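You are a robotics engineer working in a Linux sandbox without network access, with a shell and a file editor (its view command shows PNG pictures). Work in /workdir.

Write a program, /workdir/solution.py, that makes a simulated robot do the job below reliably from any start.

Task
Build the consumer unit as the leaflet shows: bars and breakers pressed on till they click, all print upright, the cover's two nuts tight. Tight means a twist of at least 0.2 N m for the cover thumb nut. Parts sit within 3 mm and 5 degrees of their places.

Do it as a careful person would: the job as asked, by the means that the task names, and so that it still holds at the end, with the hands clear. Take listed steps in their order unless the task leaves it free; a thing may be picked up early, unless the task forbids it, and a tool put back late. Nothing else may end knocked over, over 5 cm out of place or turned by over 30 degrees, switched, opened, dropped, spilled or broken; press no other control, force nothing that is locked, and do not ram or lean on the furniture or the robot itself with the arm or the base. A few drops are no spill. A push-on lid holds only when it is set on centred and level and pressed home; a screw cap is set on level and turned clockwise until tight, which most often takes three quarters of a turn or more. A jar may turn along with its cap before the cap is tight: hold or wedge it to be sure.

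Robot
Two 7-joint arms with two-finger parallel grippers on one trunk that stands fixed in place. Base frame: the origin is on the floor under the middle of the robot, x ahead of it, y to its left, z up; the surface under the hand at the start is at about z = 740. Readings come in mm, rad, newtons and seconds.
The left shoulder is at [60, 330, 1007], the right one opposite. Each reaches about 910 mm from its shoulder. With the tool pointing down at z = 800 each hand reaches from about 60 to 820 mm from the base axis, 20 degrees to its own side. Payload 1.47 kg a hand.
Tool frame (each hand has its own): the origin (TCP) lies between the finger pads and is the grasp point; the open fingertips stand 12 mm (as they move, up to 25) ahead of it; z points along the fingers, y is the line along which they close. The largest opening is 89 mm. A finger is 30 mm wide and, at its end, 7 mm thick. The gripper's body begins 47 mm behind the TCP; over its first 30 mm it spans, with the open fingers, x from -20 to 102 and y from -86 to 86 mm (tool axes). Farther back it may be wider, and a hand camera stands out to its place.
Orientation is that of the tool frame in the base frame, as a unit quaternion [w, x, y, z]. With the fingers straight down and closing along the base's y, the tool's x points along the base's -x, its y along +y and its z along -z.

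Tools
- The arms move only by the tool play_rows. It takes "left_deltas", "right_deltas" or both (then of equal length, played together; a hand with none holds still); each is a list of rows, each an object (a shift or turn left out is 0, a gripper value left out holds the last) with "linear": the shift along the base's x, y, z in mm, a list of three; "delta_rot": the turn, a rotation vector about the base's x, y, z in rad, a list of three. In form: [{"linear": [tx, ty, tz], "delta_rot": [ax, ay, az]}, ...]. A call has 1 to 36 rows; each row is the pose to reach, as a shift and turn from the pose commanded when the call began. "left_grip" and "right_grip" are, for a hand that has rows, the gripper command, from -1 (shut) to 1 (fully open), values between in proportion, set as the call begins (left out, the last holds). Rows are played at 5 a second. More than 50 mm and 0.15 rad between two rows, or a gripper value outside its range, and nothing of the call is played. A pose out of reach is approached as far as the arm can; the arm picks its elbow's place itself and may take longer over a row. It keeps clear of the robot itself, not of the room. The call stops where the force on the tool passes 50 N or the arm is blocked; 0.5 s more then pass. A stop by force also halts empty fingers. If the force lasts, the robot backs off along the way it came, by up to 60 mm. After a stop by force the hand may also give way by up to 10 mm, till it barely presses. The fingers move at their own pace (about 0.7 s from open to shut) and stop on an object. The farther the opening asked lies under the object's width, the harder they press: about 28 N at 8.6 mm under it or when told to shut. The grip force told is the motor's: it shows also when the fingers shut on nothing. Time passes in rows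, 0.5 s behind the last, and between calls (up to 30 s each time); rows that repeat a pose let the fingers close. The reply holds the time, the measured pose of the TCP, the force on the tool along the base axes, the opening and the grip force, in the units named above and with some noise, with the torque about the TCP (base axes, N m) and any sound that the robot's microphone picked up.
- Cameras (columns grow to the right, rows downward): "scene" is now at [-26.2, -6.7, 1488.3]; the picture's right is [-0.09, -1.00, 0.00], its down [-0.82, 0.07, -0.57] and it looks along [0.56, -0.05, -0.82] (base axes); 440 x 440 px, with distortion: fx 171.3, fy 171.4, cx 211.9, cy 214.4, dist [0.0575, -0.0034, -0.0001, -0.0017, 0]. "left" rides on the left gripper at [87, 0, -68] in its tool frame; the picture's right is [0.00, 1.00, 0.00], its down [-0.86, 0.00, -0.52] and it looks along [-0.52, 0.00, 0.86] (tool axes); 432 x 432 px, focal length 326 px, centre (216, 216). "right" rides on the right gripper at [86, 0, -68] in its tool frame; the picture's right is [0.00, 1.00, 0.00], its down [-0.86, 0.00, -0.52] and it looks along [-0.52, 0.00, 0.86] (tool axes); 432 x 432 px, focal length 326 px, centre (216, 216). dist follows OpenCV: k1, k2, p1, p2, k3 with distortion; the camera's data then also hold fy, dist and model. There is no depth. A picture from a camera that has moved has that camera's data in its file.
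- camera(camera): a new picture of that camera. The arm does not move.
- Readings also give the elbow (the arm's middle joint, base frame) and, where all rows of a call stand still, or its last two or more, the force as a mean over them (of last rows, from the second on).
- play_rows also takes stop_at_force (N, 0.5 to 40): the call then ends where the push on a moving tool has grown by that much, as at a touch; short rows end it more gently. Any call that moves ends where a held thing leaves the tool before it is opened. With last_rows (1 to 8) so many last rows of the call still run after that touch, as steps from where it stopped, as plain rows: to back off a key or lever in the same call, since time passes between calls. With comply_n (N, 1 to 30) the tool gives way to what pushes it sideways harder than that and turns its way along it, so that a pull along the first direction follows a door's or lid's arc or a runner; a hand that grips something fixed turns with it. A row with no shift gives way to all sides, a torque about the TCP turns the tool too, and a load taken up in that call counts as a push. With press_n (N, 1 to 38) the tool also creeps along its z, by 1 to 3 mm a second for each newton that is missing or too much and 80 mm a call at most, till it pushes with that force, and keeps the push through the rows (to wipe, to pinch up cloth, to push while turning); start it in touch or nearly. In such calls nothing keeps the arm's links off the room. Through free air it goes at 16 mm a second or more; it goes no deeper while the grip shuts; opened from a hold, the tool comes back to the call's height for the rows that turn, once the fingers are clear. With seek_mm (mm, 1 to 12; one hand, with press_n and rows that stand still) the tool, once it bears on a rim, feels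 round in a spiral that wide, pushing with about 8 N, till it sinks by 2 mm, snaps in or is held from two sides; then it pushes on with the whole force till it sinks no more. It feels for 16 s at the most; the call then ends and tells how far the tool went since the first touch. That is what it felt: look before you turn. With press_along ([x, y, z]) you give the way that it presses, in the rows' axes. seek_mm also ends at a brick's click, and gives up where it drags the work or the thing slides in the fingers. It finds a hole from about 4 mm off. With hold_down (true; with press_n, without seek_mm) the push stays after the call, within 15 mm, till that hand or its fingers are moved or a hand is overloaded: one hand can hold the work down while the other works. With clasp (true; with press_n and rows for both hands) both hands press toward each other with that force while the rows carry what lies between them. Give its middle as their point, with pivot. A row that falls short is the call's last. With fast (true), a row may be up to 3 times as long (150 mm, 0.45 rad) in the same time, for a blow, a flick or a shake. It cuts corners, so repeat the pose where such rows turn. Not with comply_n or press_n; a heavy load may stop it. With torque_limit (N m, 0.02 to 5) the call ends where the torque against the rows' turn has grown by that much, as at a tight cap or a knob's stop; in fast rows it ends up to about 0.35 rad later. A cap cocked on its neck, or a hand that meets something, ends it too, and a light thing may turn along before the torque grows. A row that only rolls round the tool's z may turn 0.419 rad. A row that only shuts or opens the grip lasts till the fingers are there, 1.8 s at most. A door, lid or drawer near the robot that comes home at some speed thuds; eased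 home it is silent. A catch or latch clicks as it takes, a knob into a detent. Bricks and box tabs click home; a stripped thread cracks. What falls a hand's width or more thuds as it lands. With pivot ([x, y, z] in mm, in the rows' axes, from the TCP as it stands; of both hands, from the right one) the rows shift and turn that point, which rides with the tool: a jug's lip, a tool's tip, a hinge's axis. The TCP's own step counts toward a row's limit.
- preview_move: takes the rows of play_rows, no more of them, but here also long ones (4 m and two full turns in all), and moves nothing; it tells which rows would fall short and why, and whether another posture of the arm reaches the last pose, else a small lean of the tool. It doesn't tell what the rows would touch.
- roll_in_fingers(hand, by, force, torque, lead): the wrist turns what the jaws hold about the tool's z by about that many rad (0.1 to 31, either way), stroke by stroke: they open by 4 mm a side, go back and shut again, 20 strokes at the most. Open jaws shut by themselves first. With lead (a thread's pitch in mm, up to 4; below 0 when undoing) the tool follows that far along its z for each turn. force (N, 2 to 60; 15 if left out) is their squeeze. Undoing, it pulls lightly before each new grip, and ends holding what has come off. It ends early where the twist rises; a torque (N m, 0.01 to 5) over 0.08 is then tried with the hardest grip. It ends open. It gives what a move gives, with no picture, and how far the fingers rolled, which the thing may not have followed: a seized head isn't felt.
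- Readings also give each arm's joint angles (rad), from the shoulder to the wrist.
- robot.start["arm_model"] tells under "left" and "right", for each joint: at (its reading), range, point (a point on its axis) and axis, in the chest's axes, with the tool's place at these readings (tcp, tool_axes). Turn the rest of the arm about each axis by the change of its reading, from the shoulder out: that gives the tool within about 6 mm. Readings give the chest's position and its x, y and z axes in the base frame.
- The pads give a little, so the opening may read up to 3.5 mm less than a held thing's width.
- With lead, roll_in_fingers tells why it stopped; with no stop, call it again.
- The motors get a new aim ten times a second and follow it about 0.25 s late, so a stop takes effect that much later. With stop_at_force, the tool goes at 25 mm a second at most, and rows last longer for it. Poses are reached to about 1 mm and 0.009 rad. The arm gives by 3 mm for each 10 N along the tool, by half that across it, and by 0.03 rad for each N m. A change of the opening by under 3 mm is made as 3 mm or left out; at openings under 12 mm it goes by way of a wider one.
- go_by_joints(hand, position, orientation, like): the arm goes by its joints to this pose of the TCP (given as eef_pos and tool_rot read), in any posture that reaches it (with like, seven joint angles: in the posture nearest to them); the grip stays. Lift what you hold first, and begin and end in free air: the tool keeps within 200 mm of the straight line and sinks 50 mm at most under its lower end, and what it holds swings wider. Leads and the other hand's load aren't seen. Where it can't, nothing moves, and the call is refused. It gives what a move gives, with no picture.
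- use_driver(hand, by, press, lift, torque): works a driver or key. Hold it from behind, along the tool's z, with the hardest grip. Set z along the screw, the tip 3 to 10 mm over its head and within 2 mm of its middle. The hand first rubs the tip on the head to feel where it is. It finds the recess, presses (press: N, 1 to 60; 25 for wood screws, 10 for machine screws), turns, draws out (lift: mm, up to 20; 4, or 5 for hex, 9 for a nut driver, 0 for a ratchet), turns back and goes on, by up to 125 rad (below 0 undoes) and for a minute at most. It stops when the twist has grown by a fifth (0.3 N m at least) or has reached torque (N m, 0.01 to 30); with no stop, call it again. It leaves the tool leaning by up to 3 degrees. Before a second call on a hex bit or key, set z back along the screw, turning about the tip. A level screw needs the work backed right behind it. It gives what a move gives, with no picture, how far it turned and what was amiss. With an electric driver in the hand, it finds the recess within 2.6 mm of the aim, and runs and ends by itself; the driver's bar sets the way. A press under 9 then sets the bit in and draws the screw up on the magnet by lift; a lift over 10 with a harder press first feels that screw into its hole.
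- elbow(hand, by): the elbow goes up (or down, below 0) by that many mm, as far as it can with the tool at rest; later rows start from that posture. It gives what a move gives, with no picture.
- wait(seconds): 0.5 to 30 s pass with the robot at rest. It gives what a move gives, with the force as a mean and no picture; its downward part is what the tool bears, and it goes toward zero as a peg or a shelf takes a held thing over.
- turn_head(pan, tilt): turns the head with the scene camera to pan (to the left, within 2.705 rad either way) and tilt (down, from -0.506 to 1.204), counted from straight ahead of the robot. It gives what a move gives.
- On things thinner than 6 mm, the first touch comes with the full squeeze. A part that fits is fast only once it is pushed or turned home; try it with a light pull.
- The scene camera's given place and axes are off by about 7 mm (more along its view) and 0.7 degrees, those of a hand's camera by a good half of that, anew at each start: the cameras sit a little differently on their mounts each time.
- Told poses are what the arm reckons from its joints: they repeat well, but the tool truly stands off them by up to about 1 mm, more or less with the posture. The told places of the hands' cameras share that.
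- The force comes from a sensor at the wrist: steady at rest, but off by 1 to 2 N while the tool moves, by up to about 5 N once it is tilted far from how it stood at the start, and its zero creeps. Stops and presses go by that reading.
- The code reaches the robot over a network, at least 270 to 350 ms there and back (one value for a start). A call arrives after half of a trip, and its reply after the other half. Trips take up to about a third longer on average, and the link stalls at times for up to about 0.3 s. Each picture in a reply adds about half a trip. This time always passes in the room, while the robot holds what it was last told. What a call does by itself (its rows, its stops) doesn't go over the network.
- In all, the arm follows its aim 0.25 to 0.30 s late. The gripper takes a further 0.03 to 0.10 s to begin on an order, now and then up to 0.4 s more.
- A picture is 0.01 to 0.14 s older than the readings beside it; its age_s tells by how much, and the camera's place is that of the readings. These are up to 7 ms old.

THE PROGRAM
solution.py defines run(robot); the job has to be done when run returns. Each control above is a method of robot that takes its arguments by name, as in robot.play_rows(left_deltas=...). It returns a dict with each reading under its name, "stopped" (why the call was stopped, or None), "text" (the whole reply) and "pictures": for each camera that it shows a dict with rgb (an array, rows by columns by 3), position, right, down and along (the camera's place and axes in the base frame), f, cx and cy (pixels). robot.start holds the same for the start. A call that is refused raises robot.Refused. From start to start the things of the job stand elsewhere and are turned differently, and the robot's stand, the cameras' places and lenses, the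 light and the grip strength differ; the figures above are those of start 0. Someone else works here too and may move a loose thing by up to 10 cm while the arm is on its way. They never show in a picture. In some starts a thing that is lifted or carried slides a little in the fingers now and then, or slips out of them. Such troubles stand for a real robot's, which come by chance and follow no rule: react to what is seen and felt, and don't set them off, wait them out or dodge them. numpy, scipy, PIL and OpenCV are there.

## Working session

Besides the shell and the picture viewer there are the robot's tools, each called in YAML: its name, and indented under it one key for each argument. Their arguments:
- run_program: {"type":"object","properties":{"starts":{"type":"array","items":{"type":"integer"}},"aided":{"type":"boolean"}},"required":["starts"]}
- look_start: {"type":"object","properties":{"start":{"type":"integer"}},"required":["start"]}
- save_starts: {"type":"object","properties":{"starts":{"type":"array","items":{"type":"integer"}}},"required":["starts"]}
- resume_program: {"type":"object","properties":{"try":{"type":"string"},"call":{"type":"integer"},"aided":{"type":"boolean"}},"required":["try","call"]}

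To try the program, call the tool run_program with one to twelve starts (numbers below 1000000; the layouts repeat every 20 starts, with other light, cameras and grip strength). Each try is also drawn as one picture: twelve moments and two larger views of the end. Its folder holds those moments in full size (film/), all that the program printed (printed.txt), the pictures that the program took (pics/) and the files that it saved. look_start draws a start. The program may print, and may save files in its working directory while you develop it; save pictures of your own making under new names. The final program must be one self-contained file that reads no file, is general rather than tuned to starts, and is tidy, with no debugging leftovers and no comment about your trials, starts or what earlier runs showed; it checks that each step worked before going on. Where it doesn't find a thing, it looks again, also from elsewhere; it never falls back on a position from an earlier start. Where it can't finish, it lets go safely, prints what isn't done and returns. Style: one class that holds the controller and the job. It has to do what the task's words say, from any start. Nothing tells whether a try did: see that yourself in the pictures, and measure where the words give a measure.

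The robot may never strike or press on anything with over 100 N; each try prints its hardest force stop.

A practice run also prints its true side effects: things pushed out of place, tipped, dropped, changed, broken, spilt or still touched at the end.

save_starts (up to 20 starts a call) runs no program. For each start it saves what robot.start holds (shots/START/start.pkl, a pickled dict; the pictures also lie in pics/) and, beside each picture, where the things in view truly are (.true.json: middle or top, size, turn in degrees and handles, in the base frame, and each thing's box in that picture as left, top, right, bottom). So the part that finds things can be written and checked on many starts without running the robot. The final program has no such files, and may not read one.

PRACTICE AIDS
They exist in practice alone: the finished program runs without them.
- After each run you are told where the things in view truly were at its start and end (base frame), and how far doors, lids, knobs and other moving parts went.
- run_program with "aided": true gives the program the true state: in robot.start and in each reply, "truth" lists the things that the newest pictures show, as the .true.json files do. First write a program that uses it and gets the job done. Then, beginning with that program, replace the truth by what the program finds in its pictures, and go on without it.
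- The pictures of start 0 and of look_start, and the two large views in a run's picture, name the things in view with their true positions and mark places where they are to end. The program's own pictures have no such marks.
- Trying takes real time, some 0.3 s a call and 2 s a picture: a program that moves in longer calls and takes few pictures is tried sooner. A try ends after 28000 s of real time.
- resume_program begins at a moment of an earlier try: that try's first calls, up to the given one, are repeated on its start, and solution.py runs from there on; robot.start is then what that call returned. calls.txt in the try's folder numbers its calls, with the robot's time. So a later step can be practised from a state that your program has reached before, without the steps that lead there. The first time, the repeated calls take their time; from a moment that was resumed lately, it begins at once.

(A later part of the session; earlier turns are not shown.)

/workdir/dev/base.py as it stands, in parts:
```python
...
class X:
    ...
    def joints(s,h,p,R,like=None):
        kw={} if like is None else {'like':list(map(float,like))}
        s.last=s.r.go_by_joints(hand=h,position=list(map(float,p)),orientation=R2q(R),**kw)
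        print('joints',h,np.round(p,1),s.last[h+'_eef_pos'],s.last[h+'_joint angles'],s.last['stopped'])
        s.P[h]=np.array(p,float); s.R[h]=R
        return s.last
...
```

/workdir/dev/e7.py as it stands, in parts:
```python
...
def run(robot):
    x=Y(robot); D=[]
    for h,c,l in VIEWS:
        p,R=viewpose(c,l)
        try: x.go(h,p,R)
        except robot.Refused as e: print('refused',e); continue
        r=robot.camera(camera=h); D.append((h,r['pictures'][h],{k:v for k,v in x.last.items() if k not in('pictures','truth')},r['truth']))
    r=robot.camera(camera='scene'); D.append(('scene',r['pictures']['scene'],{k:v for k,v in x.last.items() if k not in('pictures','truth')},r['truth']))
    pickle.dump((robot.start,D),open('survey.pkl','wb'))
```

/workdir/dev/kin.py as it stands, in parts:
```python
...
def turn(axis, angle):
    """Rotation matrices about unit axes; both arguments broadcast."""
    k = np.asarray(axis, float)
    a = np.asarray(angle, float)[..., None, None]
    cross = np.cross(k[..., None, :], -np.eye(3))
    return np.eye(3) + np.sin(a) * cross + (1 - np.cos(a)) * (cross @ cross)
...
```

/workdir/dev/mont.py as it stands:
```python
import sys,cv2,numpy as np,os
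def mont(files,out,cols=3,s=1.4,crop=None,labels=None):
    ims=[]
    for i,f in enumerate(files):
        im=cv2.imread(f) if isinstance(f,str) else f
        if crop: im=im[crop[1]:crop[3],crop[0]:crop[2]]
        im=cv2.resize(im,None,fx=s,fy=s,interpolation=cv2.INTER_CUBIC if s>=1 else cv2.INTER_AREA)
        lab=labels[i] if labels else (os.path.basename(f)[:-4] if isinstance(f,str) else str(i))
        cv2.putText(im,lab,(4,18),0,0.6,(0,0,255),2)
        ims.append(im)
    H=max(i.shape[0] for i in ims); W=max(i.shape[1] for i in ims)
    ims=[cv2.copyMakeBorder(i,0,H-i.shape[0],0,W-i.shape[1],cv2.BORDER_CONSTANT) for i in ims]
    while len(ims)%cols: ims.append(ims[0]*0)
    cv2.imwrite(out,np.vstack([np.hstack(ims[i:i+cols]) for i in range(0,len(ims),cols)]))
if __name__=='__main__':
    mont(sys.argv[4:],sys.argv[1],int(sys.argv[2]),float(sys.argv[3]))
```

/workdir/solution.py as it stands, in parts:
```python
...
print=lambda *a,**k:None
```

View /workdir/v/a.png

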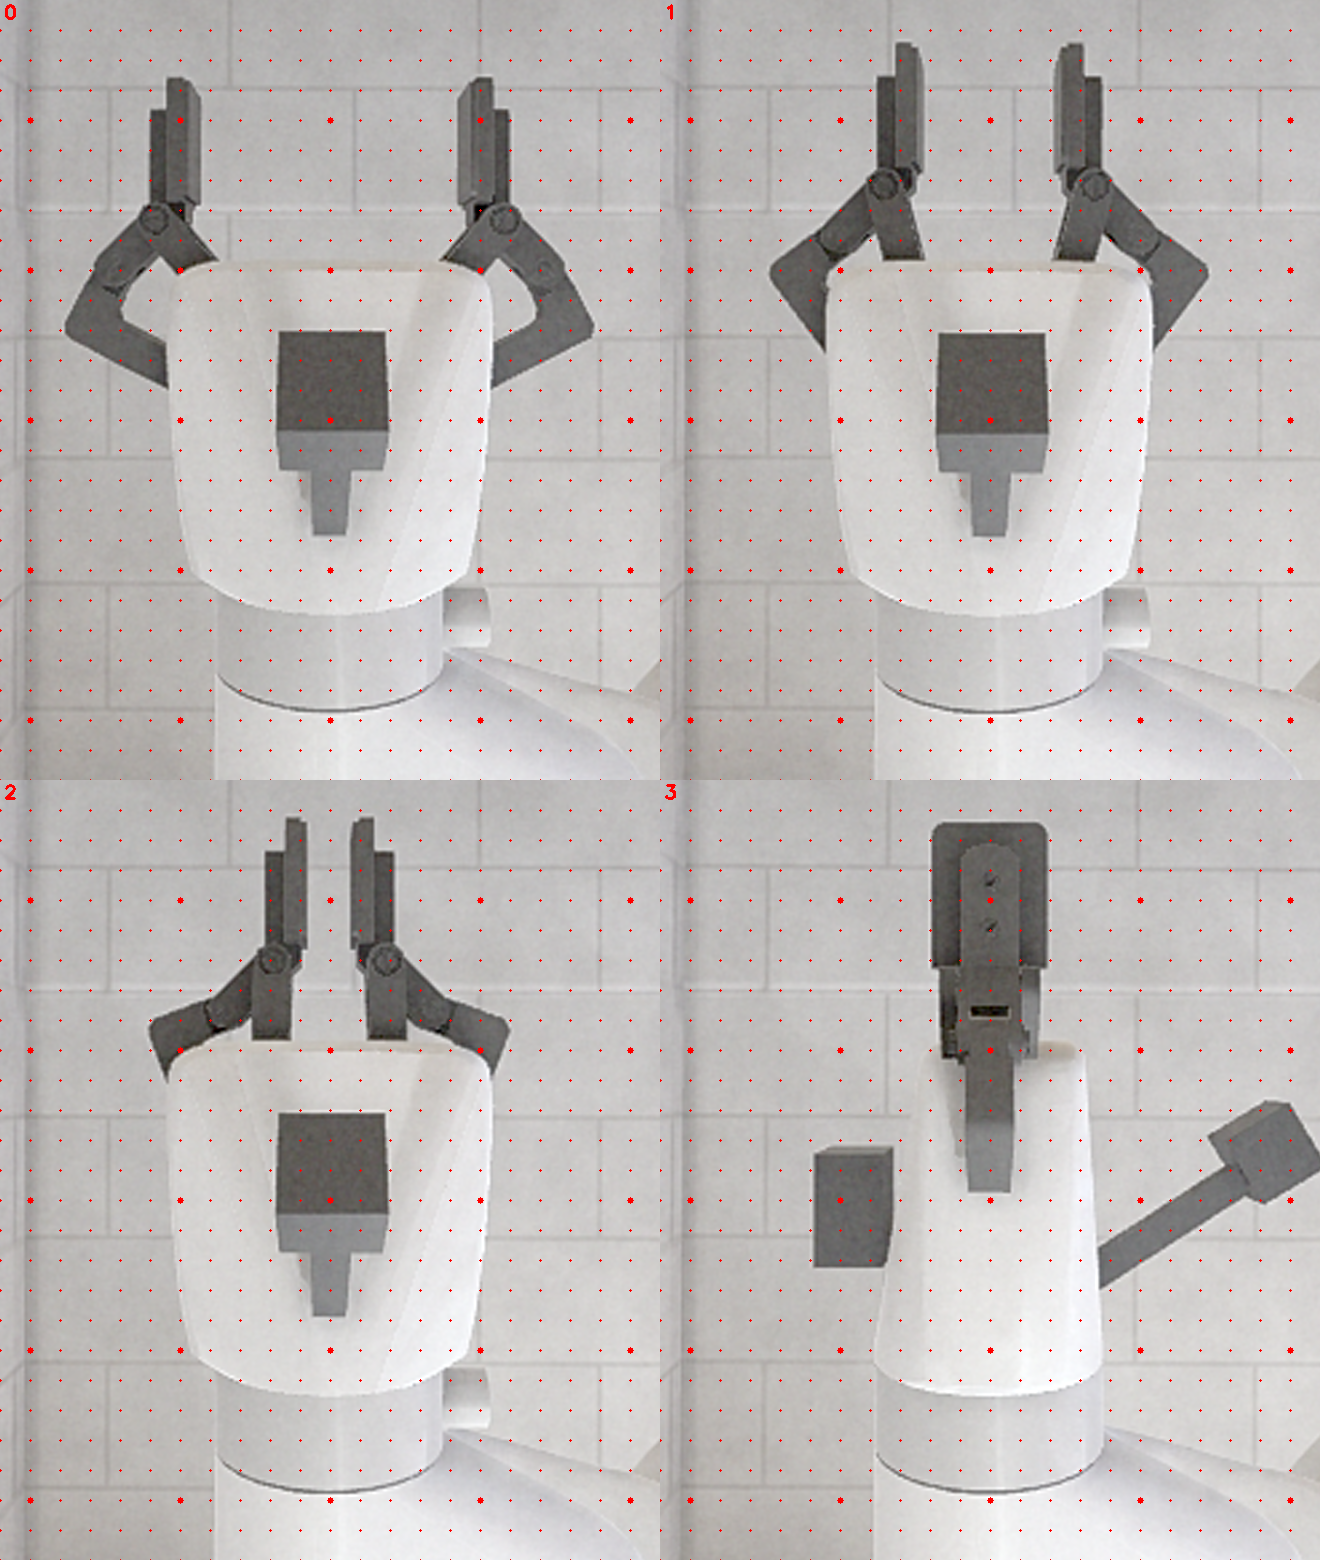

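```bash
mkdir -p /workdir/src && cd /workdir/src && cat > p1_geometry.py <<'E'
"""Builds the consumer unit: three bars, seven modules, the cover and its two nuts.

Every thing is modelled as a few boxes. The same model serves to find it in the
hand cameras' pictures, to measure its pose from its edges, to choose grasps and
to keep the arms clear of it. Lengths are in mm, angles in rad; a pose is a 4x4
matrix, and a box is the 4x4 map of the cube [-1, 1]^3.
"""
import itertools
from types import SimpleNamespace

import cv2
import numpy as np
from scipy.spatial.transform import Rotation

cv2.setNumThreads(1)

X, Y, Z = np.eye(3)
HANDS = ("left", "right")
OTHER = {"left": "right", "right": "left"}


# ---------------------------------------------------------------- geometry

def dot(a, b):
    return np.sum(a * b, axis=-1)


def length(v):
    return np.linalg.norm(v, axis=-1)


def unit(v):
    return v / np.maximum(length(v), 1e-12)[..., None]


def turn(axis, angle):
    """Rotation matrices about unit axes; both arguments broadcast."""
    angle = np.asarray(angle, float)[..., None, None]
    cross = np.cross(np.asarray(axis, float)[..., None, :], -np.eye(3))
    return np.eye(3) + np.sin(angle) * cross + (1 - np.cos(angle)) * (cross @ cross)


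def turn_vector(rotation):
    return Rotation.from_matrix(rotation).as_rotvec()


def rotate(rotation, v):
    return (rotation @ np.asarray(v, float)[..., None])[..., 0]


def frame(rotation=np.eye(3), position=(0, 0, 0)):
    rotation, position = np.asarray(rotation, float), np.asarray(position, float)
    pose = np.zeros(np.broadcast_shapes(rotation.shape[:-2], position.shape[:-1]) + (4, 4))
    pose[..., :3, :3], pose[..., :3, 3], pose[..., 3, 3] = rotation, position, 1
    return pose


def shift(v):
    return frame(position=v)


def spin(axis, angle, about=(0, 0, 0)):
    """The pose change that turns about an axis through a point."""
    rotation = turn(axis, angle)
    return frame(rotation, about - rotate(rotation, about))


def place(pose, points):
    return rotate(pose[..., :3, :3], points) + pose[..., :3, 3]


def inverse(pose):
    return np.linalg.inv(pose)


def apart(a, b, point=(0, 0, 0)):
    """How far two poses put a point apart, and the angle between them."""
    return length(place(a, point) - place(b, point)), length(turn_vector(a[:3, :3] @ b[:3, :3].T))


def angle_about(axis, p, q):
    """The turn about an axis that brings p toward q."""
    return np.arctan2(dot(axis, np.cross(p, q)), dot(p, q) - dot(axis, p) * dot(axis, q))


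def angles_for(h, axis, p, value):
    """The two turns of p about an axis after which h . p equals a value (NaN if none)."""
    fixed = dot(h, axis) * dot(axis, p)
    a, b = dot(h, p) - fixed, dot(h, np.cross(axis, p))
    cosine = (value - fixed) / np.maximum(np.hypot(a, b), 1e-9)
    spread = np.where(abs(cosine) <= 1, np.arccos(np.clip(cosine, -1, 1)), np.nan)
    return np.arctan2(b, a) + np.stack([spread, -spread])


def box(x0, x1, y0, y1, z0, z1):
    low, high = np.array([x0, y0, z0], float), np.array([x1, y1, z1], float)
    return frame(np.diag(abs(high - low) / 2), (low + high) / 2)


def beam(a, b, half_width, half_thickness, side=X, overhang=0.0):
    """Boxes that run from a to b, with their width as nearly along `side` as can be."""
    a, b = np.asarray(a, float), np.asarray(b, float)
    along = unit(b - a)
    normal = unit(np.cross(along, side) + 1e-6)
    columns = [np.cross(normal, along) * half_width, normal * half_thickness,
               (b - a) / 2 + along * overhang]
    return frame(np.stack(columns, -1), (a + b) / 2)


def extent(boxes):
    """Half the size of the boxes along the axes of the frame they are given in."""
    return abs(boxes[..., :3, :3]).sum(-1)


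def lowest(boxes):
    return (boxes[..., 2, 3] - extent(boxes)[..., 2]).min(-1)


def separation(a, b):
    """A lower bound on the distance of paired boxes; below zero they overlap."""
    edges_a, edges_b = a[:, :3, :3], b[:, :3, :3]
    axes_a, axes_b = unit(edges_a.swapaxes(1, 2)), unit(edges_b.swapaxes(1, 2))
    crossed = np.cross(axes_a[:, :, None], axes_b[:, None]).reshape(-1, 9, 3)
    axes = np.concatenate([axes_a, axes_b, unit(crossed + 1e-9)], 1)
    between = abs(axes @ (b[:, :3, 3:] - a[:, :3, 3:]))[..., 0]
    return (between - abs(axes @ edges_a).sum(-1) - abs(axes @ edges_b).sum(-1)).max(-1)


def clearance(movers, obstacles, cap=20.0):
    """For each set of boxes (..., n, 4, 4), its distance from the obstacles, up to a cap."""
    sets = movers.reshape((-1,) + movers.shape[-3:])
    result = np.full(len(sets), float(cap))
    centres, halves = obstacles[:, :3, 3].astype("f4"), extent(obstacles).astype("f4")
    for first in range(0, len(sets), 64):
        chunk = sets[first:first + 64]
        own_centres, own_halves = chunk[..., :3, 3].astype("f4"), extent(chunk).astype("f4")
        near = np.ones(chunk.shape[:2] + (len(obstacles),), bool)
        for k in range(3):
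            near &= (abs(own_centres[..., k, None] - centres[:, k])
                     < own_halves[..., k, None] + halves[:, k] + cap)
        i, j, k = np.nonzero(near)
        if len(i):
            np.minimum.at(result, first + i, separation(chunk[i, j], obstacles[k]))
    return result.reshape(movers.shape[:-3])


def hidden(points, eye, boxes, skin=0.25):
    """Which points have a box between them and the eye; the boxes' outer skin is clear."""
    if not len(points):
        return np.zeros(0, bool)
    middle = points.mean(0)
    sight = eye - middle
    offsets = boxes[:, :3, 3] - middle
    nearest = np.clip(offsets @ sight / (sight @ sight), 0, 1)[:, None] * sight
    boxes = boxes[length(offsets - nearest) < length(extent(boxes)) + length(points - middle).max()]
    into = inverse(boxes).astype("f4")
    bound = np.maximum(1 - skin / np.linalg.norm(boxes[:, :3, :3], axis=1), 0.01)[..., None].astype("f4")
    start = into[:, :3, :3] @ points.T.astype("f4") + into[:, :3, 3:]
    way = place(into, eye).astype("f4")[..., None] - start
    way[way == 0] = 1e-9
    a, b = (-bound - start) / way, (bound - start) / way
    enter, leave = np.minimum(a, b).max(1), np.maximum(a, b).min(1)
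    return ((leave > np.maximum(enter, 0)) & (enter < 1)).any(0)


E
cat > p2_models.py <<'E'
# ---------------------------------------------------------------- models

# Each material's red, green and blue as shares of the largest of the three.
TINTS = {
    "white": (1.0, 1.0, 1.0), "black": (1.0, 1.0, 1.0), "wood": (1.0, 0.85, 0.63),
    "red": (1.0, 0.22, 0.21), "orange": (1.0, 0.53, 0.24), "yellow": (1.0, 0.83, 0.2),
    "green": (0.33, 1.0, 0.47), "blue": (0.29, 0.5, 1.0), "purple": (0.69, 0.39, 1.0),
    "brass": (1.0, 0.82, 0.38),
}
UPRIGHT = [np.eye(3)]
ON_A_SIDE = list(turn(Y, [np.pi / 2, -np.pi / 2]))
ON_AN_END = list(turn(X, [np.pi / 2, -np.pi / 2]))
FULL_OPENING = 88.9


def ring(centre, axis, radius, count=16):
    """Points on a circle and its direction at each."""
    spokes = rotate(turn(axis, np.arange(count) * 2 * np.pi / count), np.roll(axis, 1))
    return centre + radius * spokes, np.cross(axis, spokes)


def make_shape(parts, rests, step, rings=(), pinches=(), round_body=False):
    """Samples the visible edges and faces of a union of (material, box) parts.

    A later part covers an earlier one. `rests` are the rotations in which the thing
    can lie on the table, and `pinches` the (box, axis) pairs it may be gripped across.
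    """
    boxes = np.array([b for _, b in parts])
    materials = np.array(["air"] + [m for m, _ in parts])
    into = inverse(boxes)[:, None]

    def material_at(points):
        inside = (abs(place(into, points)) <= 1).all(-1)
        return materials[(inside * np.arange(1, len(boxes) + 1)[:, None]).max(0)]

    def spread(half, spacing):
        count = max(1, round(2 * length(half) / spacing))
        return ((np.arange(count) + 0.5) / count * 2 - 1)[:, None] * half

    edges, faces = list(rings), []
    for material, b in parts:
        centre = b[:3, 3]
        for k in range(3):
            u, v, w = np.roll(b[:3, :3].T, k, axis=0)
            for su, sv in itertools.product((-1, 1), repeat=2):
                points = centre + su * u + sv * v + spread(w, step)
                around = np.array([material_at(points + 0.3 * (i * unit(u) + j * unit(v)))
                                   for i, j in ((1, 1), (1, -1), (-1, -1), (-1, 1))])
                air = (around == "air").sum(0)
                mixed = ((around != "air") & (around != material)).any(0)
                points = points[(air == 3) | (mixed & (air > 0))]
                if not round_body:
                    edges.append((points, np.tile(unit(w), (len(points), 1))))
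            for side in (w, -w):
                grid = spread(0.8 * u, 1.5 * step)[:, None] + spread(0.8 * v, 1.5 * step)
                points = centre + side + grid.reshape(-1, 3)
                points = points[(material_at(points + 0.3 * unit(side)) == "air")
                                & (material_at(points - 0.3 * unit(side)) == material)]
                if min(length(u), length(v)) > 2.2 and (material in TINTS or material == "paint"):
                    faces.append((points, np.tile(unit(side), (len(points), 1)),
                                  np.full(len(points), material, "U8")))
    edge_points, edge_ways = map(np.concatenate, zip(*edges))
    distinct = np.sort(np.unique(np.round(edge_points, 1), axis=0, return_index=True)[1])
    face_points, face_normals, face_materials = map(np.concatenate, zip(*faces))
    volumes = abs(np.linalg.det(boxes))
    solid = np.array([np.linalg.norm(b[:3, :3], axis=0).min() > 0.51 for b in boxes])
    return SimpleNamespace(
        boxes=boxes[solid], rests=rests, pinches=pinches, round=round_body, grasps=None,
        centre=volumes @ boxes[:, :3, 3] / volumes.sum(), radius=length(edge_points[:, :2]).max(),
        edges=edge_points[distinct], edge_ways=edge_ways[distinct],
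        faces=face_points, normals=face_normals, materials=face_materials)


def module_shape(width):
    """A breaker or switch: x across the rail's slot, the toggle toward -y, z up."""
    w = width / 2
    body, nose = box(-w, w, -40, 40, 5, 44), box(-w, w, -22.5, 22.5, 44, 62)
    parts = [("white", body), ("white", nose),
             ("white", box(-w, w, -40, -18.5, 0, 5)), ("white", box(-w, w, 18.5, 40, 0, 5)),
             ("paint", box(2.5 - w, w - 2.5, -21, -10, 62, 70)),
             ("paint", box(0.8 - w, w - 0.8, 4, 21.7, 61, 62))]
    return make_shape(parts, UPRIGHT + ON_A_SIDE + ON_AN_END, 3.0, pinches=[
        (nose, 1), (body, 1), (body, 0),
        (box(-w, w, -40, -23, 0, 44), 2), (box(-w, w, 23, 40, 0, 44), 2)])


def terminal_shape():
    body = box(-40, 40, -7, 7, 0, 16)
    parts = [("paint", body), ("brass", box(-34, 34, -4, 4, 16, 25))]
    return make_shape(parts, UPRIGHT + list(ON_AN_END[:1]), 3.0,
                      pinches=[(body, 1), (body, 0), (box(-34, 34, -4, 4, 0, 27), 2)])


def busbar_shape():
    body = box(-80, 80, -6, 6, 0, 20)
    teeth = [("copper", box(x - 4.5, x + 4.5, -3, 3, 20, 27)) for x in range(-72, 73, 18)]
    return make_shape([("paint", body)] + teeth, UPRIGHT + list(ON_AN_END[:1]), 3.0,
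                      pinches=[(body, 1), (box(-76, 76, -3, 3, 0, 27), 2)])


def nut_shape():
    parts = [("brass", box(-12.2, 12.2, -4.6, 4.6, 0, 16)), ("brass", box(-4.6, 4.6, -12.2, 12.2, 0, 16)),
             ("brass", box(-9.2, 9.2, -9.2, 9.2, 0, 16)), ("black", box(-2.3, 2.3, -2.3, 2.3, 15, 16))]
    rings = [ring(15.6 * Z, Z, 12.8, 28), ring(0.5 * Z, Z, 12.8, 28), ring(16 * Z, Z, 3, 10)]
    return make_shape(parts, UPRIGHT, 3.0, rings, round_body=True)


def cover_shape():
    ribs = [box(-80, 80, y - 6, y + 6, 3, 21) for y in (42, -58)]
    parts = [("white", box(-118, 118, 15.5, 100, 0, 3)), ("white", box(-118, 118, -100, -31.5, 0, 3)),
             ("white", box(-118, -82, -31.5, 15.5, 0, 3)), ("white", box(82, 118, -31.5, 15.5, 0, 3)),
             ("yellow", box(-75, 75, -89, -77, 2, 3))] + [("grey", rib) for rib in ribs]
    rings = [ring(np.array([x, 0, 3]), Z, 4, 10) for x in (-STUD_X, STUD_X)]
    return make_shape(parts, UPRIGHT, 5.0, rings, pinches=[(ribs[0], 1)])


def base_shape():
    """The base: x along the rail toward the main switch, y toward the terminal bars."""
    parts = [("white", box(-115, 115, -97, 97, 0, 3)), ("metal", box(-81.8, 81.8, -25.5, 9.5, 10.8, 12.8))]
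    rings = []
    for s in (-1, 1):
        parts += [("white", box(-118, 118, s * 97, s * 100, 0, RIM)),
                  ("white", box(s * 115, s * 118, -97, 97, 0, RIM)),
                  ("black", box(s * 81.8, s * 86.4, -27.5, 11.5, 3, 29.5)),
                  ("black", box(s * 80.8, s * 83.3, -64.7, -48.8, 3, 12)),
                  ("black", box(s * 67, s * 80.8, -64.7, -62.2, 3, 12))]
        for x in (-52, 52):
            parts.append(("black", box(x + s * 40.8, x + s * 43.3, 47.8, 68.2, 3, 12)))
            parts += [("black", box(x + s * 27, x + s * 40.8, y, y + 2.5, 3, 12)) for y in (47.8, 65.7)]
        rings += [ring(np.array([x, s * y, 28]), Y, 12) for x in (-70, 0, 70) for y in (97, 100)]
    for name, kind in KINDS.items():
        if name in BARS:
            x, y, half = kind.seat[0], kind.seat[1], (80, 6) if name == "busbar" else (40, 7)
            parts.append((kind.paint, box(x - half[0], x + half[0], y - half[1], y + half[1], 2, 3)))
        elif name in MODULES:
            x, half = kind.seat[0], 17 if kind.shape == "double" else 8
            parts.append((kind.paint, box(x - half, x + half, -7, 3.9, 11.8, 12.8)))
    shape = make_shape(parts, UPRIGHT, 6.0, rings)
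    posts = [box(x - r, x + r, -r, r, 3, top) for x in (-STUD_X, STUD_X) for r, top in ((5.3, RIM), (3, STUD_TOP))]
    shape.boxes = np.concatenate([shape.boxes, posts])
    return shape


def leaflet_shape():
    parts = [("foot", box(-210, 210, -94, 96.5, 0, 3)),
             ("white", beam((0, -95, 1), (0, 2, 265), 210, 1.5))]
    return make_shape(parts, UPRIGHT, 12.0)


def finger_tip(opening):
    """How far the fingertips stand ahead of the TCP."""
    return np.sqrt(55 ** 2 - (opening / 2 - 9) ** 2) - 29.9


def gripper_boxes(opening):
    """The gripper in its tool frame: two pads first, then the rest from front to back."""
    w, tip = opening / 2, finger_tip(opening)
    elbow_y, elbow_z = 52 + 0.7 * w, -44 - 0.013 * w * w
    sides = [[box(-15, 15, s * w, s * (w + 7), tip - 42, tip),
              box(-8, 8, s * (w + 7), s * (w + 14.5), tip - 42, tip - 9),
              box(-14, 14, s * (w + 1), s * (w + 20), -50, tip - 40),
              beam((0, s * (w + 14), tip - 46), (0, s * elbow_y, elbow_z), 11, 7, overhang=3)] for s in (-1, 1)]
    return np.array([b for pair in zip(*sides) for b in pair] + [
        box(-25, 33, -55, 55, -100, -47), box(-9, 9, -elbow_y - 4, elbow_y + 4, -90, elbow_z),
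        box(74, 110, -15, 15, -101, -66), box(33, 80, -7, 7, -128, -90), box(-58, -25, -22, 22, -123, -81),
        box(-39, 39, -53, 53, -150, -100), box(-43, 43, -43, 43, -200, -150)])


RIM, STUD_X, STUD_TOP = 54.0, 101.0, 73.0
NOSE_TOP, NUT_WIDTH, NUT_HEIGHT = 70.0, 26.4, 16.0
BARS = ("busbar", "earth bar", "neutral bar")
MODULES = ("main switch", "earth leakage module", "hob breaker", "oven breaker",
           "socket breaker", "fridge breaker", "light breaker")
NUTS = ("first nut", "second nut")

# Every thing's shape, the colour of its painted faces and its place in the base's frame.
KINDS = {name: SimpleNamespace(shape=shape, paint=paint, seat=seat and np.array(seat, float))
         for name, shape, paint, seat in [
    ("leaflet", "leaflet", None, None),
    ("base", "base", None, None),
    ("busbar", "busbar", "orange", (0, -55.5, 3)),
    ("earth bar", "terminal", "green", (52, 58, 3)),
    ("neutral bar", "terminal", "blue", (-52, 58, 3)),
    ("main switch", "double", "red", (63, -8, 7.8)),
    ("earth leakage module", "double", "yellow", (27, -8, 7.8)),
    ("hob breaker", "single", "black", (0, -8, 7.8)),
    ("oven breaker", "single", "purple", (-18, -8, 7.8)),
    ("socket breaker", "single", "blue", (-36, -8, 7.8)),
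    ("fridge breaker", "single", "orange", (-54, -8, 7.8)),
    ("light breaker", "single", "green", (-72, -8, 7.8)),
    ("cover", "cover", None, (0, 0, RIM)),
    ("first nut", "nut", None, (STUD_X, 0, RIM + 3)),
    ("second nut", "nut", None, (-STUD_X, 0, RIM + 3)),
]}


E
cat > p4_vision.py <<'E'
    # ------------------------------------------------------------ seeing

    def make_shot(self, hand, picture):
        """A picture with the told camera pose and the parts of the robot that block its view."""
        u, _, v = np.linalg.svd(np.stack([picture[k] for k in ("right", "down", "along")], 1))
        rgb = np.asarray(picture["rgb"], np.float32)
        f, cx, cy = picture["f"], picture["cx"] - 0.5, picture["cy"] - 0.5
        blockers = [self.tool(hand) @ gripper_boxes(self.width(hand))[:8], self.robot_boxes(OTHER[hand])]
        return SimpleNamespace(
            hand=hand, rgb=rgb, told=frame(u @ v, picture["position"]), blockers=np.concatenate(blockers),
            lens=np.array([[f, 0, cx], [0, f, cy], [0, 0, 1]]), level=np.percentile(rgb.max(-1), 90))

    def shoot(self, hand):
        return self.make_shot(hand, self.robot.camera(camera=hand)["pictures"][hand])

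    def camera(self, shot):
        return shot.told @ self.mount[shot.hand]

    def project(self, shot, points):
        """The pixels of points, and their depths."""
        camera = self.camera(shot)
        rays = (points - camera[:3, 3]) @ camera[:3, :3] @ shot.lens.T
        return rays[..., :2] / np.maximum(rays[..., 2:], 1), rays[..., 2]

    def in_sight(self, shot, points, solids):
        """Which points lie in the picture with neither the solids nor the robot before them."""
        pixels, depth = self.project(shot, points)
        seen = (depth > 20) & (pixels > 4).all(1) & (pixels < shot.rgb.shape[0] - 5).all(1)
        eye = self.camera(shot)[:3, 3]
        seen[seen] = ~hidden(points[seen], eye, solids)
        seen[seen] = ~hidden(points[seen], eye, shot.blockers, skin=-1.8)
        return seen

    @staticmethod
    def sample(shot, pixels):
        pixels = np.asarray(pixels, np.float32)
        flat = pixels.reshape(len(pixels), -1, 2)
        colours = cv2.remap(shot.rgb, flat, None, cv2.INTER_LINEAR, borderMode=cv2.BORDER_REPLICATE)
        return colours.reshape(pixels.shape[:-1] + (3,))

    def balanced(self, shot, colours):
        """Colours without the camera's cast, on a scale where the picture's bright parts are 1."""
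        return colours * (self.gains[shot.hand] / shot.level).astype("f4")

    @staticmethod
    def likeness(colours, material):
        """How well balanced colours match a material, from 0 to 1."""
        value = np.maximum(colours.max(-1), 1e-3)
        off = colours / value[..., None] - np.float32(TINTS[material])
        if material == "black":
            return np.clip((0.62 - value) / 0.15, 0, 1) * np.exp(-dot(off, off) * (value / 0.16) ** 2 / 2)
        spread = 0.13 if material in ("white", "wood") else 0.2
        return np.clip((value - 0.12) / 0.15, 0, 1) * np.exp(-dot(off, off) / (2 * spread ** 2))

    def find_edges(self, shot, points, ways, reach):
        """For points on model edges, the picture's nearest strong edge within a reach in pixels.

        Gives the edges' normals in the picture, the offsets along them and the contrasts.
        """
        pixels = self.project(shot, points)[0]
        along = unit(self.project(shot, points + 0.1 * ways)[0] - pixels)
        normals = along[:, ::-1] * (1, -1)
        steps = np.arange(-reach - 1, reach + 1.01, 0.5)
        across = pixels[:, None] + normals[:, None] * steps[:, None]
        profile = sum(self.sample(shot, across + k * along[:, None]) for k in (-1.2, 0, 1.2)) / 3
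        slope = length(profile[:, 2:] - profile[:, :-2])
        before, at, after = slope[:, :-2], slope[:, 1:-1], slope[:, 2:]
        steps = steps[2:-2]
        merit = np.sqrt(at) * (at >= before) * (at >= after) * np.exp(-0.5 * (steps / reach) ** 2)
        best = np.arange(len(points)), merit.argmax(1)
        bend = np.minimum(before[best] - 2 * at[best] + after[best], -1e-6)
        offsets = steps[best[1]] + 0.25 * np.clip((before[best] - after[best]) / bend, -1, 1)
        contrast = (merit[best] > 0) * at[best] / (profile.mean((1, 2)) + 0.25 * shot.level)
        return normals, offsets, contrast

    def edge_equations(self, shot, points, ways, reach):
        """Robustly weighted edge offsets, and their change per mm that each point moves."""
        normals, offsets, contrast = self.find_edges(shot, points, ways, reach)
        pixels = self.project(shot, points)[0]
        rates = np.stack([dot(self.project(shot, points + 0.01 * axis)[0] - pixels, normals) / 0.01
                          for axis in (X, Y, Z)], 1)
        weights = np.clip((contrast - 0.03) / 0.09, 0, 1)
        return rates, offsets, weights

    @staticmethod
    def solve(rows, offsets, weights, reach, prior, drift):
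        """One robust least-squares step, drawn back by the prior against the drift so far."""
        step = np.zeros(rows.shape[1])
        for scale in (reach, reach / 2.5, reach / 5):
            trust = weights / (1 + ((offsets - rows @ step) / scale) ** 2) ** 2
            normal = (rows.T * trust) @ rows + np.diag(prior)
            step = np.linalg.solve(normal, (rows.T * trust) @ offsets - prior * drift)
        return step

    @staticmethod
    def motion_rows(rates, points, axes, pivot):
        """The offsets' change with a shift along, and a turn about, axes through a pivot."""
        return np.hstack([rates @ axes, np.cross(points - pivot, rates) @ axes])

    @staticmethod
    def nudged(pose, step, axes, pivot):
        angle = axes @ step[3:]
        return shift(axes @ step[:3]) @ spin(unit(angle), length(angle), pivot) @ pose

    def fit(self, shape, pose, shots, others, slack=ON_TABLE, axes=np.eye(3), reaches=(5, 3, 2)):
        """Moves a shape till its edges lie on those in the pictures.

        `slack` tells how far it may be off along and about the axes; `others` may hide it.
        """
        drift, seen = np.zeros(6), None
        for reach in reaches:
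            points, ways = place(pose, shape.edges), rotate(pose[:3, :3], shape.edge_ways)
            if seen is None or reach == reaches[-1]:
                solids = np.concatenate([pose @ shape.boxes, others])
                seen = [self.in_sight(shot, points, solids) for shot in shots]
            found = [(points[s],) + self.edge_equations(shot, points[s], ways[s], reach)
                     for shot, s in zip(shots, seen) if s.any()]
            if not found:
                break
            points, rates, offsets, weights = map(np.concatenate, zip(*found))
            pivot = place(pose, shape.centre)
            step = self.solve(self.motion_rows(rates, points, axes, pivot), offsets, weights,
                              reach, np.asarray(slack) ** -2.0, drift)
            pose, drift = self.nudged(pose, step, axes, pivot), drift + step
        return pose

    def judge(self, shape, pose, shots, others, paints):
        """How well the pictures bear out a shape at a pose.

        Gives the share of it in view, the share of its edges found and, for each paint,
        how well its colours match.
        """
        solids = np.concatenate([pose @ shape.boxes, others])
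        points, ways = place(pose, shape.edges), rotate(pose[:3, :3], shape.edge_ways)
        faces, normals = place(pose, shape.faces), rotate(pose[:3, :3], shape.normals)
        hits, colours, materials, share = [], [], [], 0.0
        for shot in shots:
            eye = self.camera(shot)[:3, 3]
            seen = self.in_sight(shot, points, solids)
            if seen.sum() < 8:
                continue
            share = max(share, seen.sum() / (~hidden(points, eye, pose @ shape.boxes)).sum())
            _, offsets, contrast = self.find_edges(shot, points[seen], ways[seen], 2)
            hits.append(np.clip((contrast - 0.03) / 0.05, 0, 1) * np.exp(-0.5 * (offsets / 0.9) ** 2))
            seen = dot(unit(eye - faces), normals) > 0.35
            seen[seen] = self.in_sight(shot, faces[seen], solids)
            if seen.any():
                colours.append(self.balanced(shot, self.sample(shot, self.project(shot, faces[seen])[0])))
                materials.append(shape.materials[seen])
        if not colours:
            return 0.0, 0.0, dict.fromkeys(paints, 0.0)
        colours, materials = np.concatenate(colours), np.concatenate(materials)
        match = {}
        for paint in paints:
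            fits = [self.likeness(colours[materials == m], paint if m == "paint" else m).mean()
                    for m in np.unique(materials)]
            match[paint] = np.exp(np.log(np.maximum(fits, 0.01)).mean())
            if paint and "paint" not in materials:
                match[paint] *= 0.5
        return share, np.concatenate(hits).mean(), match

    def overhead(self, shots, height, corner, size):
        """The pictures laid onto a level plane: their colours, and their edges by doubled angle."""
        plane = np.array([[CELL, 0, corner[0]], [0, CELL, corner[1]], [0, 0, height], [0, 0, 1]])
        colours, edges = np.zeros(size[::-1] + (3,), "f4"), np.zeros(size[::-1] + (2,), "f4")
        total = np.full(size[::-1] + (1,), 1e-6, "f4")
        for shot in shots:
            camera = self.camera(shot)
            warp = dict(M=shot.lens @ inverse(camera)[:3] @ plane, dsize=size,
                        flags=cv2.INTER_LINEAR | cv2.WARP_INVERSE_MAP)
            blur = 0.35 * CELL * shot.lens[0, 0] / abs(camera[2, 3] - height)
            view = cv2.warpPerspective(self.balanced(shot, cv2.GaussianBlur(shot.rgb, None, blur)), **warp)
            weight = cv2.warpPerspective(self.view_weights(shot), **warp)
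            weight = cv2.erode(weight, None)[..., None]
            logs = cv2.log(view + 0.2)
            gx, gy = cv2.Sobel(logs, -1, 1, 0, scale=1 / 8), cv2.Sobel(logs, -1, 0, 1, scale=1 / 8)
            add = np.ones((1, 3), "f4")
            xx, xy, yy = (cv2.transform(product, add) for product in (gx * gx, gx * gy, gy * gy))
            edges += weight * np.dstack([xx - yy, 2 * xy]) / (xx + yy + 0.006)[..., None]
            colours += weight * view
            total += weight
        return colours / total, cv2.GaussianBlur(edges / total, None, 0.7)

    def view_weights(self, shot):
        """Favours the pixels that look straight down, and leaves out the fingers."""
        camera, size = self.camera(shot), shot.rgb.shape[0]
        columns, rows = np.meshgrid(*[np.linspace(0, size - 1, 24)] * 2)
        rays = unit(np.dstack([columns, rows, np.ones_like(rows)]) @ inverse(shot.lens).T @ camera[:3, :3].T)
        weights = cv2.resize(np.clip(-rays[..., 2], 0, 1).astype("f4") ** 8, (size, size))
        corners = np.array(list(itertools.product((-1, 1), repeat=3)))
        for finger in shot.blockers[:8]:
            pixels = np.clip(self.project(shot, place(finger, corners))[0], -2000, 2000)
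            cv2.fillConvexPoly(weights, cv2.convexHull(pixels.astype(np.int32)), 0)
        return weights

    def lying(self, shape, rest, position=(0, 0), yaw=0.0, ground=0.0):
        """The pose of a shape that rests on the table with its centre over a position."""
        pose = frame(turn(Z, yaw) @ rest)
        pose[:2, 3] = position - place(pose, shape.centre)[:2]
        pose[2, 3] = self.table + ground - lowest(pose @ shape.boxes)
        return pose

    def template(self, shape, rest):
        """The edges and faces that a resting shape shows from above, about its centre."""
        pose = self.lying(shape, rest)
        solids, sky = pose @ shape.boxes, np.array([0, 0, 1e5])
        points, ways = place(pose, shape.edges), rotate(rest, shape.edge_ways)
        keep = (abs(ways[:, 2]) < 0.1) & ~hidden(points + 0.1 * Z, sky, solids, skin=-0.05 if shape.round else -1e-3)
        if shape.round:
            keep = points[:, 2] > self.table + 8
        keep = np.flatnonzero(keep)
        keep = keep[np.linspace(0, len(keep) - 1, min(len(keep), int(20 + shape.radius * 0.7))).astype(int)]
        faces = place(pose, shape.faces)
        top = (rotate(rest, shape.normals)[:, 2] > 0.3) & ~hidden(faces, sky, solids)
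        spots = []
        for material in np.unique(shape.materials[top]):
            own = np.flatnonzero(top & (shape.materials == material))
            count = min(len(own), 14 if len(own) > 10 else 2)
            spots += [(faces[i], material) for i in own[np.linspace(0, len(own) - 1, count).astype(int)]]
        return points[keep], np.arctan2(ways[keep, 1], ways[keep, 0]), spots

    def propose(self, shape, rest, paints, layers, corner, count, ground):
        """The likeliest poses of a resting shape, by sliding its template over the overhead views."""
        points, angles, spots = self.template(shape, rest)
        reach = int(max(length(points[:, :2]).max(), *(length(p[:2]) for p, _ in spots)) / CELL) + 2
        yaws = np.arange(1 if shape.round else 4 * (reach // 2 + 4)) * np.pi / (2 * (reach // 2 + 4))
        padded = {}

        def layer(height, key):
            level = round((height - self.table + ground) / 6) * 6
            if (level, key) not in padded:
                colours, edges = layers(self.table + level)
                if isinstance(key, str):
                    response = np.max([self.likeness(colours, m) for m in (paints if key == "paint" else [key])], 0)
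                else:
                    response = -edges @ np.float32([np.cos(key * np.pi / 6), np.sin(key * np.pi / 6)])
                padded[level, key] = np.pad((100 * response).astype(np.int16), reach)
            return padded[level, key]

        def total(entries, rotation):
            result = 0
            for point, key in entries:
                response = layer(point[2], key)
                i, j = np.round(rotation[:2] @ point / CELL).astype(int) + reach
                result = result + response[j:j + len(response) - 2 * reach, i:i + response.shape[1] - 2 * reach]
            return np.maximum(result, 0) * np.float32(0.01 / len(entries))

        best, best_yaw = -1, 0
        for yaw in yaws:
            bins = (np.round((angles + yaw) * 12 / np.pi).astype(int) % 12).tolist()
            score = total(list(zip(points, bins)), turn(Z, yaw)) * total(spots, turn(Z, yaw))
            best_yaw = np.where(score > best, np.float32(yaw), best_yaw)
            best = np.maximum(best, score)
        rows, columns = np.nonzero((best == cv2.dilate(best, np.ones((9, 9), np.uint8))) & (best > 0.04))
        order = np.argsort(-best[rows, columns])[:count]
        return [(best[j, i], self.lying(shape, rest, corner + CELL * np.array([i, j]), best_yaw[j, i], ground))
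                for j, i in zip(rows[order], columns[order])]

E
cat > /workdir/dev/vt.py <<'E'
"""offline vision test bed on the survey data"""
import os; os.environ['OMP_NUM_THREADS']=os.environ['OPENBLAS_NUM_THREADS']='1'
import sys,pickle,glob,time
sys.path.insert(0,'/workdir/dev')
from mont import mont
S='/workdir/src/'
head='''
CELL=3.0
ON_TABLE=(30,30,1e-3,1e-5,1e-5,0.5)
class Builder:
    def __init__(s):
        s.table=740.; s.mount={h:np.eye(4) for h in HANDS}; s.gains={h:np.ones(3) for h in HANDS}
        s.shapes=dict(single=module_shape(17.6),double=module_shape(35.6),terminal=terminal_shape(),busbar=busbar_shape(),nut=nut_shape(),cover=cover_shape(),base=base_shape(),leaflet=leaflet_shape())
    def tool(s,h):
        q=s.state[h+'_tool_rot']; return frame(Rotation.from_quat(q[1:]+q[:1]).as_matrix(),s.state[h+'_eef_pos'])
    def width(s,h): return s.state[h+'_width']
    def robot_boxes(s,h): return s.tool(h)@gripper_boxes(s.width(h))
'''
exec(open(S+'p1_geometry.py').read()+open(S+'p2_models.py').read()+head+open(S+'p4_vision.py').read())
NONE=np.zeros((0,4,4))
def load(b,s):
    st,D=pickle.load(open(glob.glob(f'/workdir/runs/*_start{s}/survey.pkl')[0],'rb'))
    shots=[];T={}
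    for h,p,r,t in D:
        for o in t: T[(o['name'],tuple(o['centre']))]=o
        if h!='scene': b.state=r; shots.append(b.make_shot(h,p))
    return shots,list(T.values())
def overlay(b,shot,items,s=2):
    im=cv2.resize(shot.rgb.astype(np.uint8)[:,:,::-1].copy(),None,fx=s,fy=s,interpolation=cv2.INTER_CUBIC)
    sol=np.concatenate([p@sh.boxes for sh,p in items])
    for sh,p in items:
        P=place(p,sh.edges); P=P[b.in_sight(shot,P,sol)]
        for u in b.project(shot,P)[0]: cv2.circle(im,tuple(int(v) for v in ((u+.5)*s-.5)*16),12,(255,0,255),-1,cv2.LINE_AA,4)
    return im
E
cd /workdir; cat > dev/t1.py <<'E'
from vt import *
import functools
t=time.time(); b=Builder(); print('init',time.time()-t,{k:(len(v.boxes),len(v.edges),len(v.faces)) for k,v in b.shapes.items()})
shots,T=load(b,int(sys.argv[1]))
corner=np.array([150,-780.]); size=(300,490)
layers=functools.lru_cache(None)(lambda h:b.overhead(shots,h,corner,size))
items=[]
for nm,sh in b.shapes.items():
    paints=[k.paint for k in KINDS.values() if k.shape==nm]
    for i,rest in enumerate(sh.rests):
        t=time.time(); P=b.propose(sh,rest,paints,layers,corner,len(paints)+2,0); t1=time.time()-t
        print(nm,i,'t %.2f'%t1,end=': ')
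        for sc,p in P:
            p=b.fit(sh,p,shots,NONE); share,e,m=b.judge(sh,p,shots,NONE,paints); k=max(m,key=m.get)
            c=place(p,sh.centre); print('(%.0f %.0f) %.2f e%.2f %s %.2f |'%(c[0],c[1],sc,e,str(k)[:3],m[k]),end=' ')
            if e*m[k]>.3 or (nm=='leaflet' and sc==P[0][0]): items.append((sh,p))
        print('t %.2f'%(time.time()-t-t1))
mont([overlay(b,shots[i],items) for i in (1,5,0,4)],'/workdir/v/a.png',2,1)
E
cd dev; python3 t1.py 31
```

```text
init 0.2228841781616211 {'single': (5, 314, 422), 'double': (5, 398, 584), 'terminal': (2, 264, 188), 'busbar': (10, 508, 324), 'nut': (3, 66, 98), 'cover': (6, 908, 835), 'base': (28, 1350, 1493), 'leaflet': (2, 374, 494)}
single 0 t 0.52: (248 104) 0.21 e0.22 bla 0.90 | (256 126) 0.18 e0.23 bla 0.76 | (891 381) 0.18 e0.28 bla 0.56 | (798 619) 0.17 e0.28 bla 0.64 | (236 289) 0.17 e0.27 bla 0.59 | (253 293) 0.17 e0.27 bla 0.38 | (171 441) 0.17 e0.21 bla 0.73 | t 0.05
single 1 t 0.27: (281 92) 0.42 e0.59 bla 0.66 | (327 328) 0.38 e0.68 ora 0.15 | (655 89) 0.37 e0.67 bla 0.37 | (344 118) 0.36 e0.49 bla 0.61 | (520 51) 0.34 e0.59 ora 0.11 | (327 -20) 0.25 e0.60 bla 0.45 | (540 274) 0.21 e0.36 ora 0.39 | t 0.08
single 2 t 0.18: (327 328) 0.46 e0.72 ora 0.77 | (520 51) 0.44 e0.64 bla 0.82 | (281 91) 0.39 e0.59 blu 0.32 | (344 117) 0.38 e0.54 ora 0.62 | (655 89) 0.37 e0.72 gre 0.67 | (327 -20) 0.23 e0.61 pur 0.34 | (540 274) 0.22 e0.38 ora 0.50 | t 0.07
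single 3 t 0.35: (253 124) 0.25 e0.23 bla 0.35 | (188 438) 0.24 e0.17 bla 0.08 | (245 100) 0.24 e0.32 bla 0.40 | (253 299) 0.24 e0.14 bla 0.24 | (307 104) 0.23 e0.30 bla 0.10 | (327 76) 0.23 e0.43 bla 0.25 | (175 327) 0.21 e0.15 bla 0.72 | t 0.05
single 4 t 0.17: (312 96) 0.21 e0.35 bla 0.08 | (253 124) 0.21 e0.21 bla 0.83 | (188 438) 0.21 e0.17 bla 0.08 | (175 327) 0.20 e0.14 bla 0.73 | (193 418) 0.20 e0.22 bla 0.62 | (337 115) 0.19 e0.19 bla 0.09 | (261 106) 0.19 e0.22 bla 0.09 | t 0.05
double 0 t 0.20: (873 361) 0.15 e0.35 yel 0.50 | (891 -628) 0.13 e0.40 red 0.09 | (873 -635) 0.12 e0.29 red 0.10 | (245 116) 0.10 e0.23 red 0.08 | t 0.03
double 1 t 0.23: (345 117) 0.43 e0.64 yel 0.25 | (540 277) 0.37 e0.63 yel 0.52 | (286 94) 0.37 e0.45 red 0.08 | (655 88) 0.35 e0.50 yel 0.31 | t 0.04
double 2 t 0.15: (344 118) 0.44 e0.67 red 0.63 | (540 277) 0.40 e0.68 yel 0.81 | (655 88) 0.38 e0.55 red 0.08 | (287 94) 0.37 e0.47 yel 0.14 | t 0.04
double 3 t 0.17: (342 117) 0.26 e0.33 red 0.09 | (300 95) 0.24 e0.37 yel 0.18 | (188 429) 0.24 e0.20 red 0.08 | (244 112) 0.23 e0.21 red 0.39 | t 0.03
double 4 t 0.16: (342 117) 0.24 e0.35 red 0.09 | (300 96) 0.24 e0.33 yel 0.10 | (188 429) 0.23 e0.19 red 0.08 | (654 86) 0.22 e0.39 red 0.08 | t 0.04
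terminal 0 t 0.19: (505 -507) 0.65 e0.49 gre 0.06 | (516 -441) 0.63 e0.48 gre 0.07 | (508 -486) 0.59 e0.49 gre 0.06 | (511 -468) 0.59 e0.48 gre 0.06 | t 0.04
terminal 1 t 0.23: (293 -188) 0.33 e0.75 blu 0.50 | (517 -506) 0.21 e0.40 gre 0.08 | (520 -489) 0.21 e0.43 gre 0.08 | (522 -469) 0.20 e0.37 gre 0.08 | t 0.04
busbar 0 t 0.24: (494 -178) 0.35 e0.37 ora 0.72 | (351 -158) 0.33 e0.67 ora 0.73 | (352 -176) 0.30 e0.56 ora 0.75 | t 0.04
busbar 1 t 0.23: (351 -156) 0.26 e0.37 ora 0.70 | (351 -168) 0.25 e0.33 ora 0.73 | (491 -178) 0.17 e0.20 ora 0.44 | t 0.04
nut 0 t 0.03: (362 -290) 0.53 e0.68 Non 0.51 | (631 -354) 0.50 e0.64 Non 0.46 | (707 553) 0.17 e0.28 Non 0.53 | (575 288) 0.17 e0.34 Non 0.45 | t 0.02
cover 0 t 0.74: (435 -461) 0.36 e0.69 Non 0.54 | (576 -153) 0.10 e0.29 Non 0.23 | (593 -486) 0.08 e0.17 Non 0.25 | t 0.07
base 0 t 0.90: (551 -161) 0.31 e0.55 Non 0.55 | (446 -196) 0.06 e0.23 Non 0.05 | (411 -180) 0.05 e0.17 Non 0.04 | t 0.10
leaflet 0 t 2.11: (323 243) 0.21 e0.00 Non 0.00 | (224 169) 0.20 e0.00 Non 0.00 | (223 239) 0.19 e0.00 Non 0.00 | t 0.03
```

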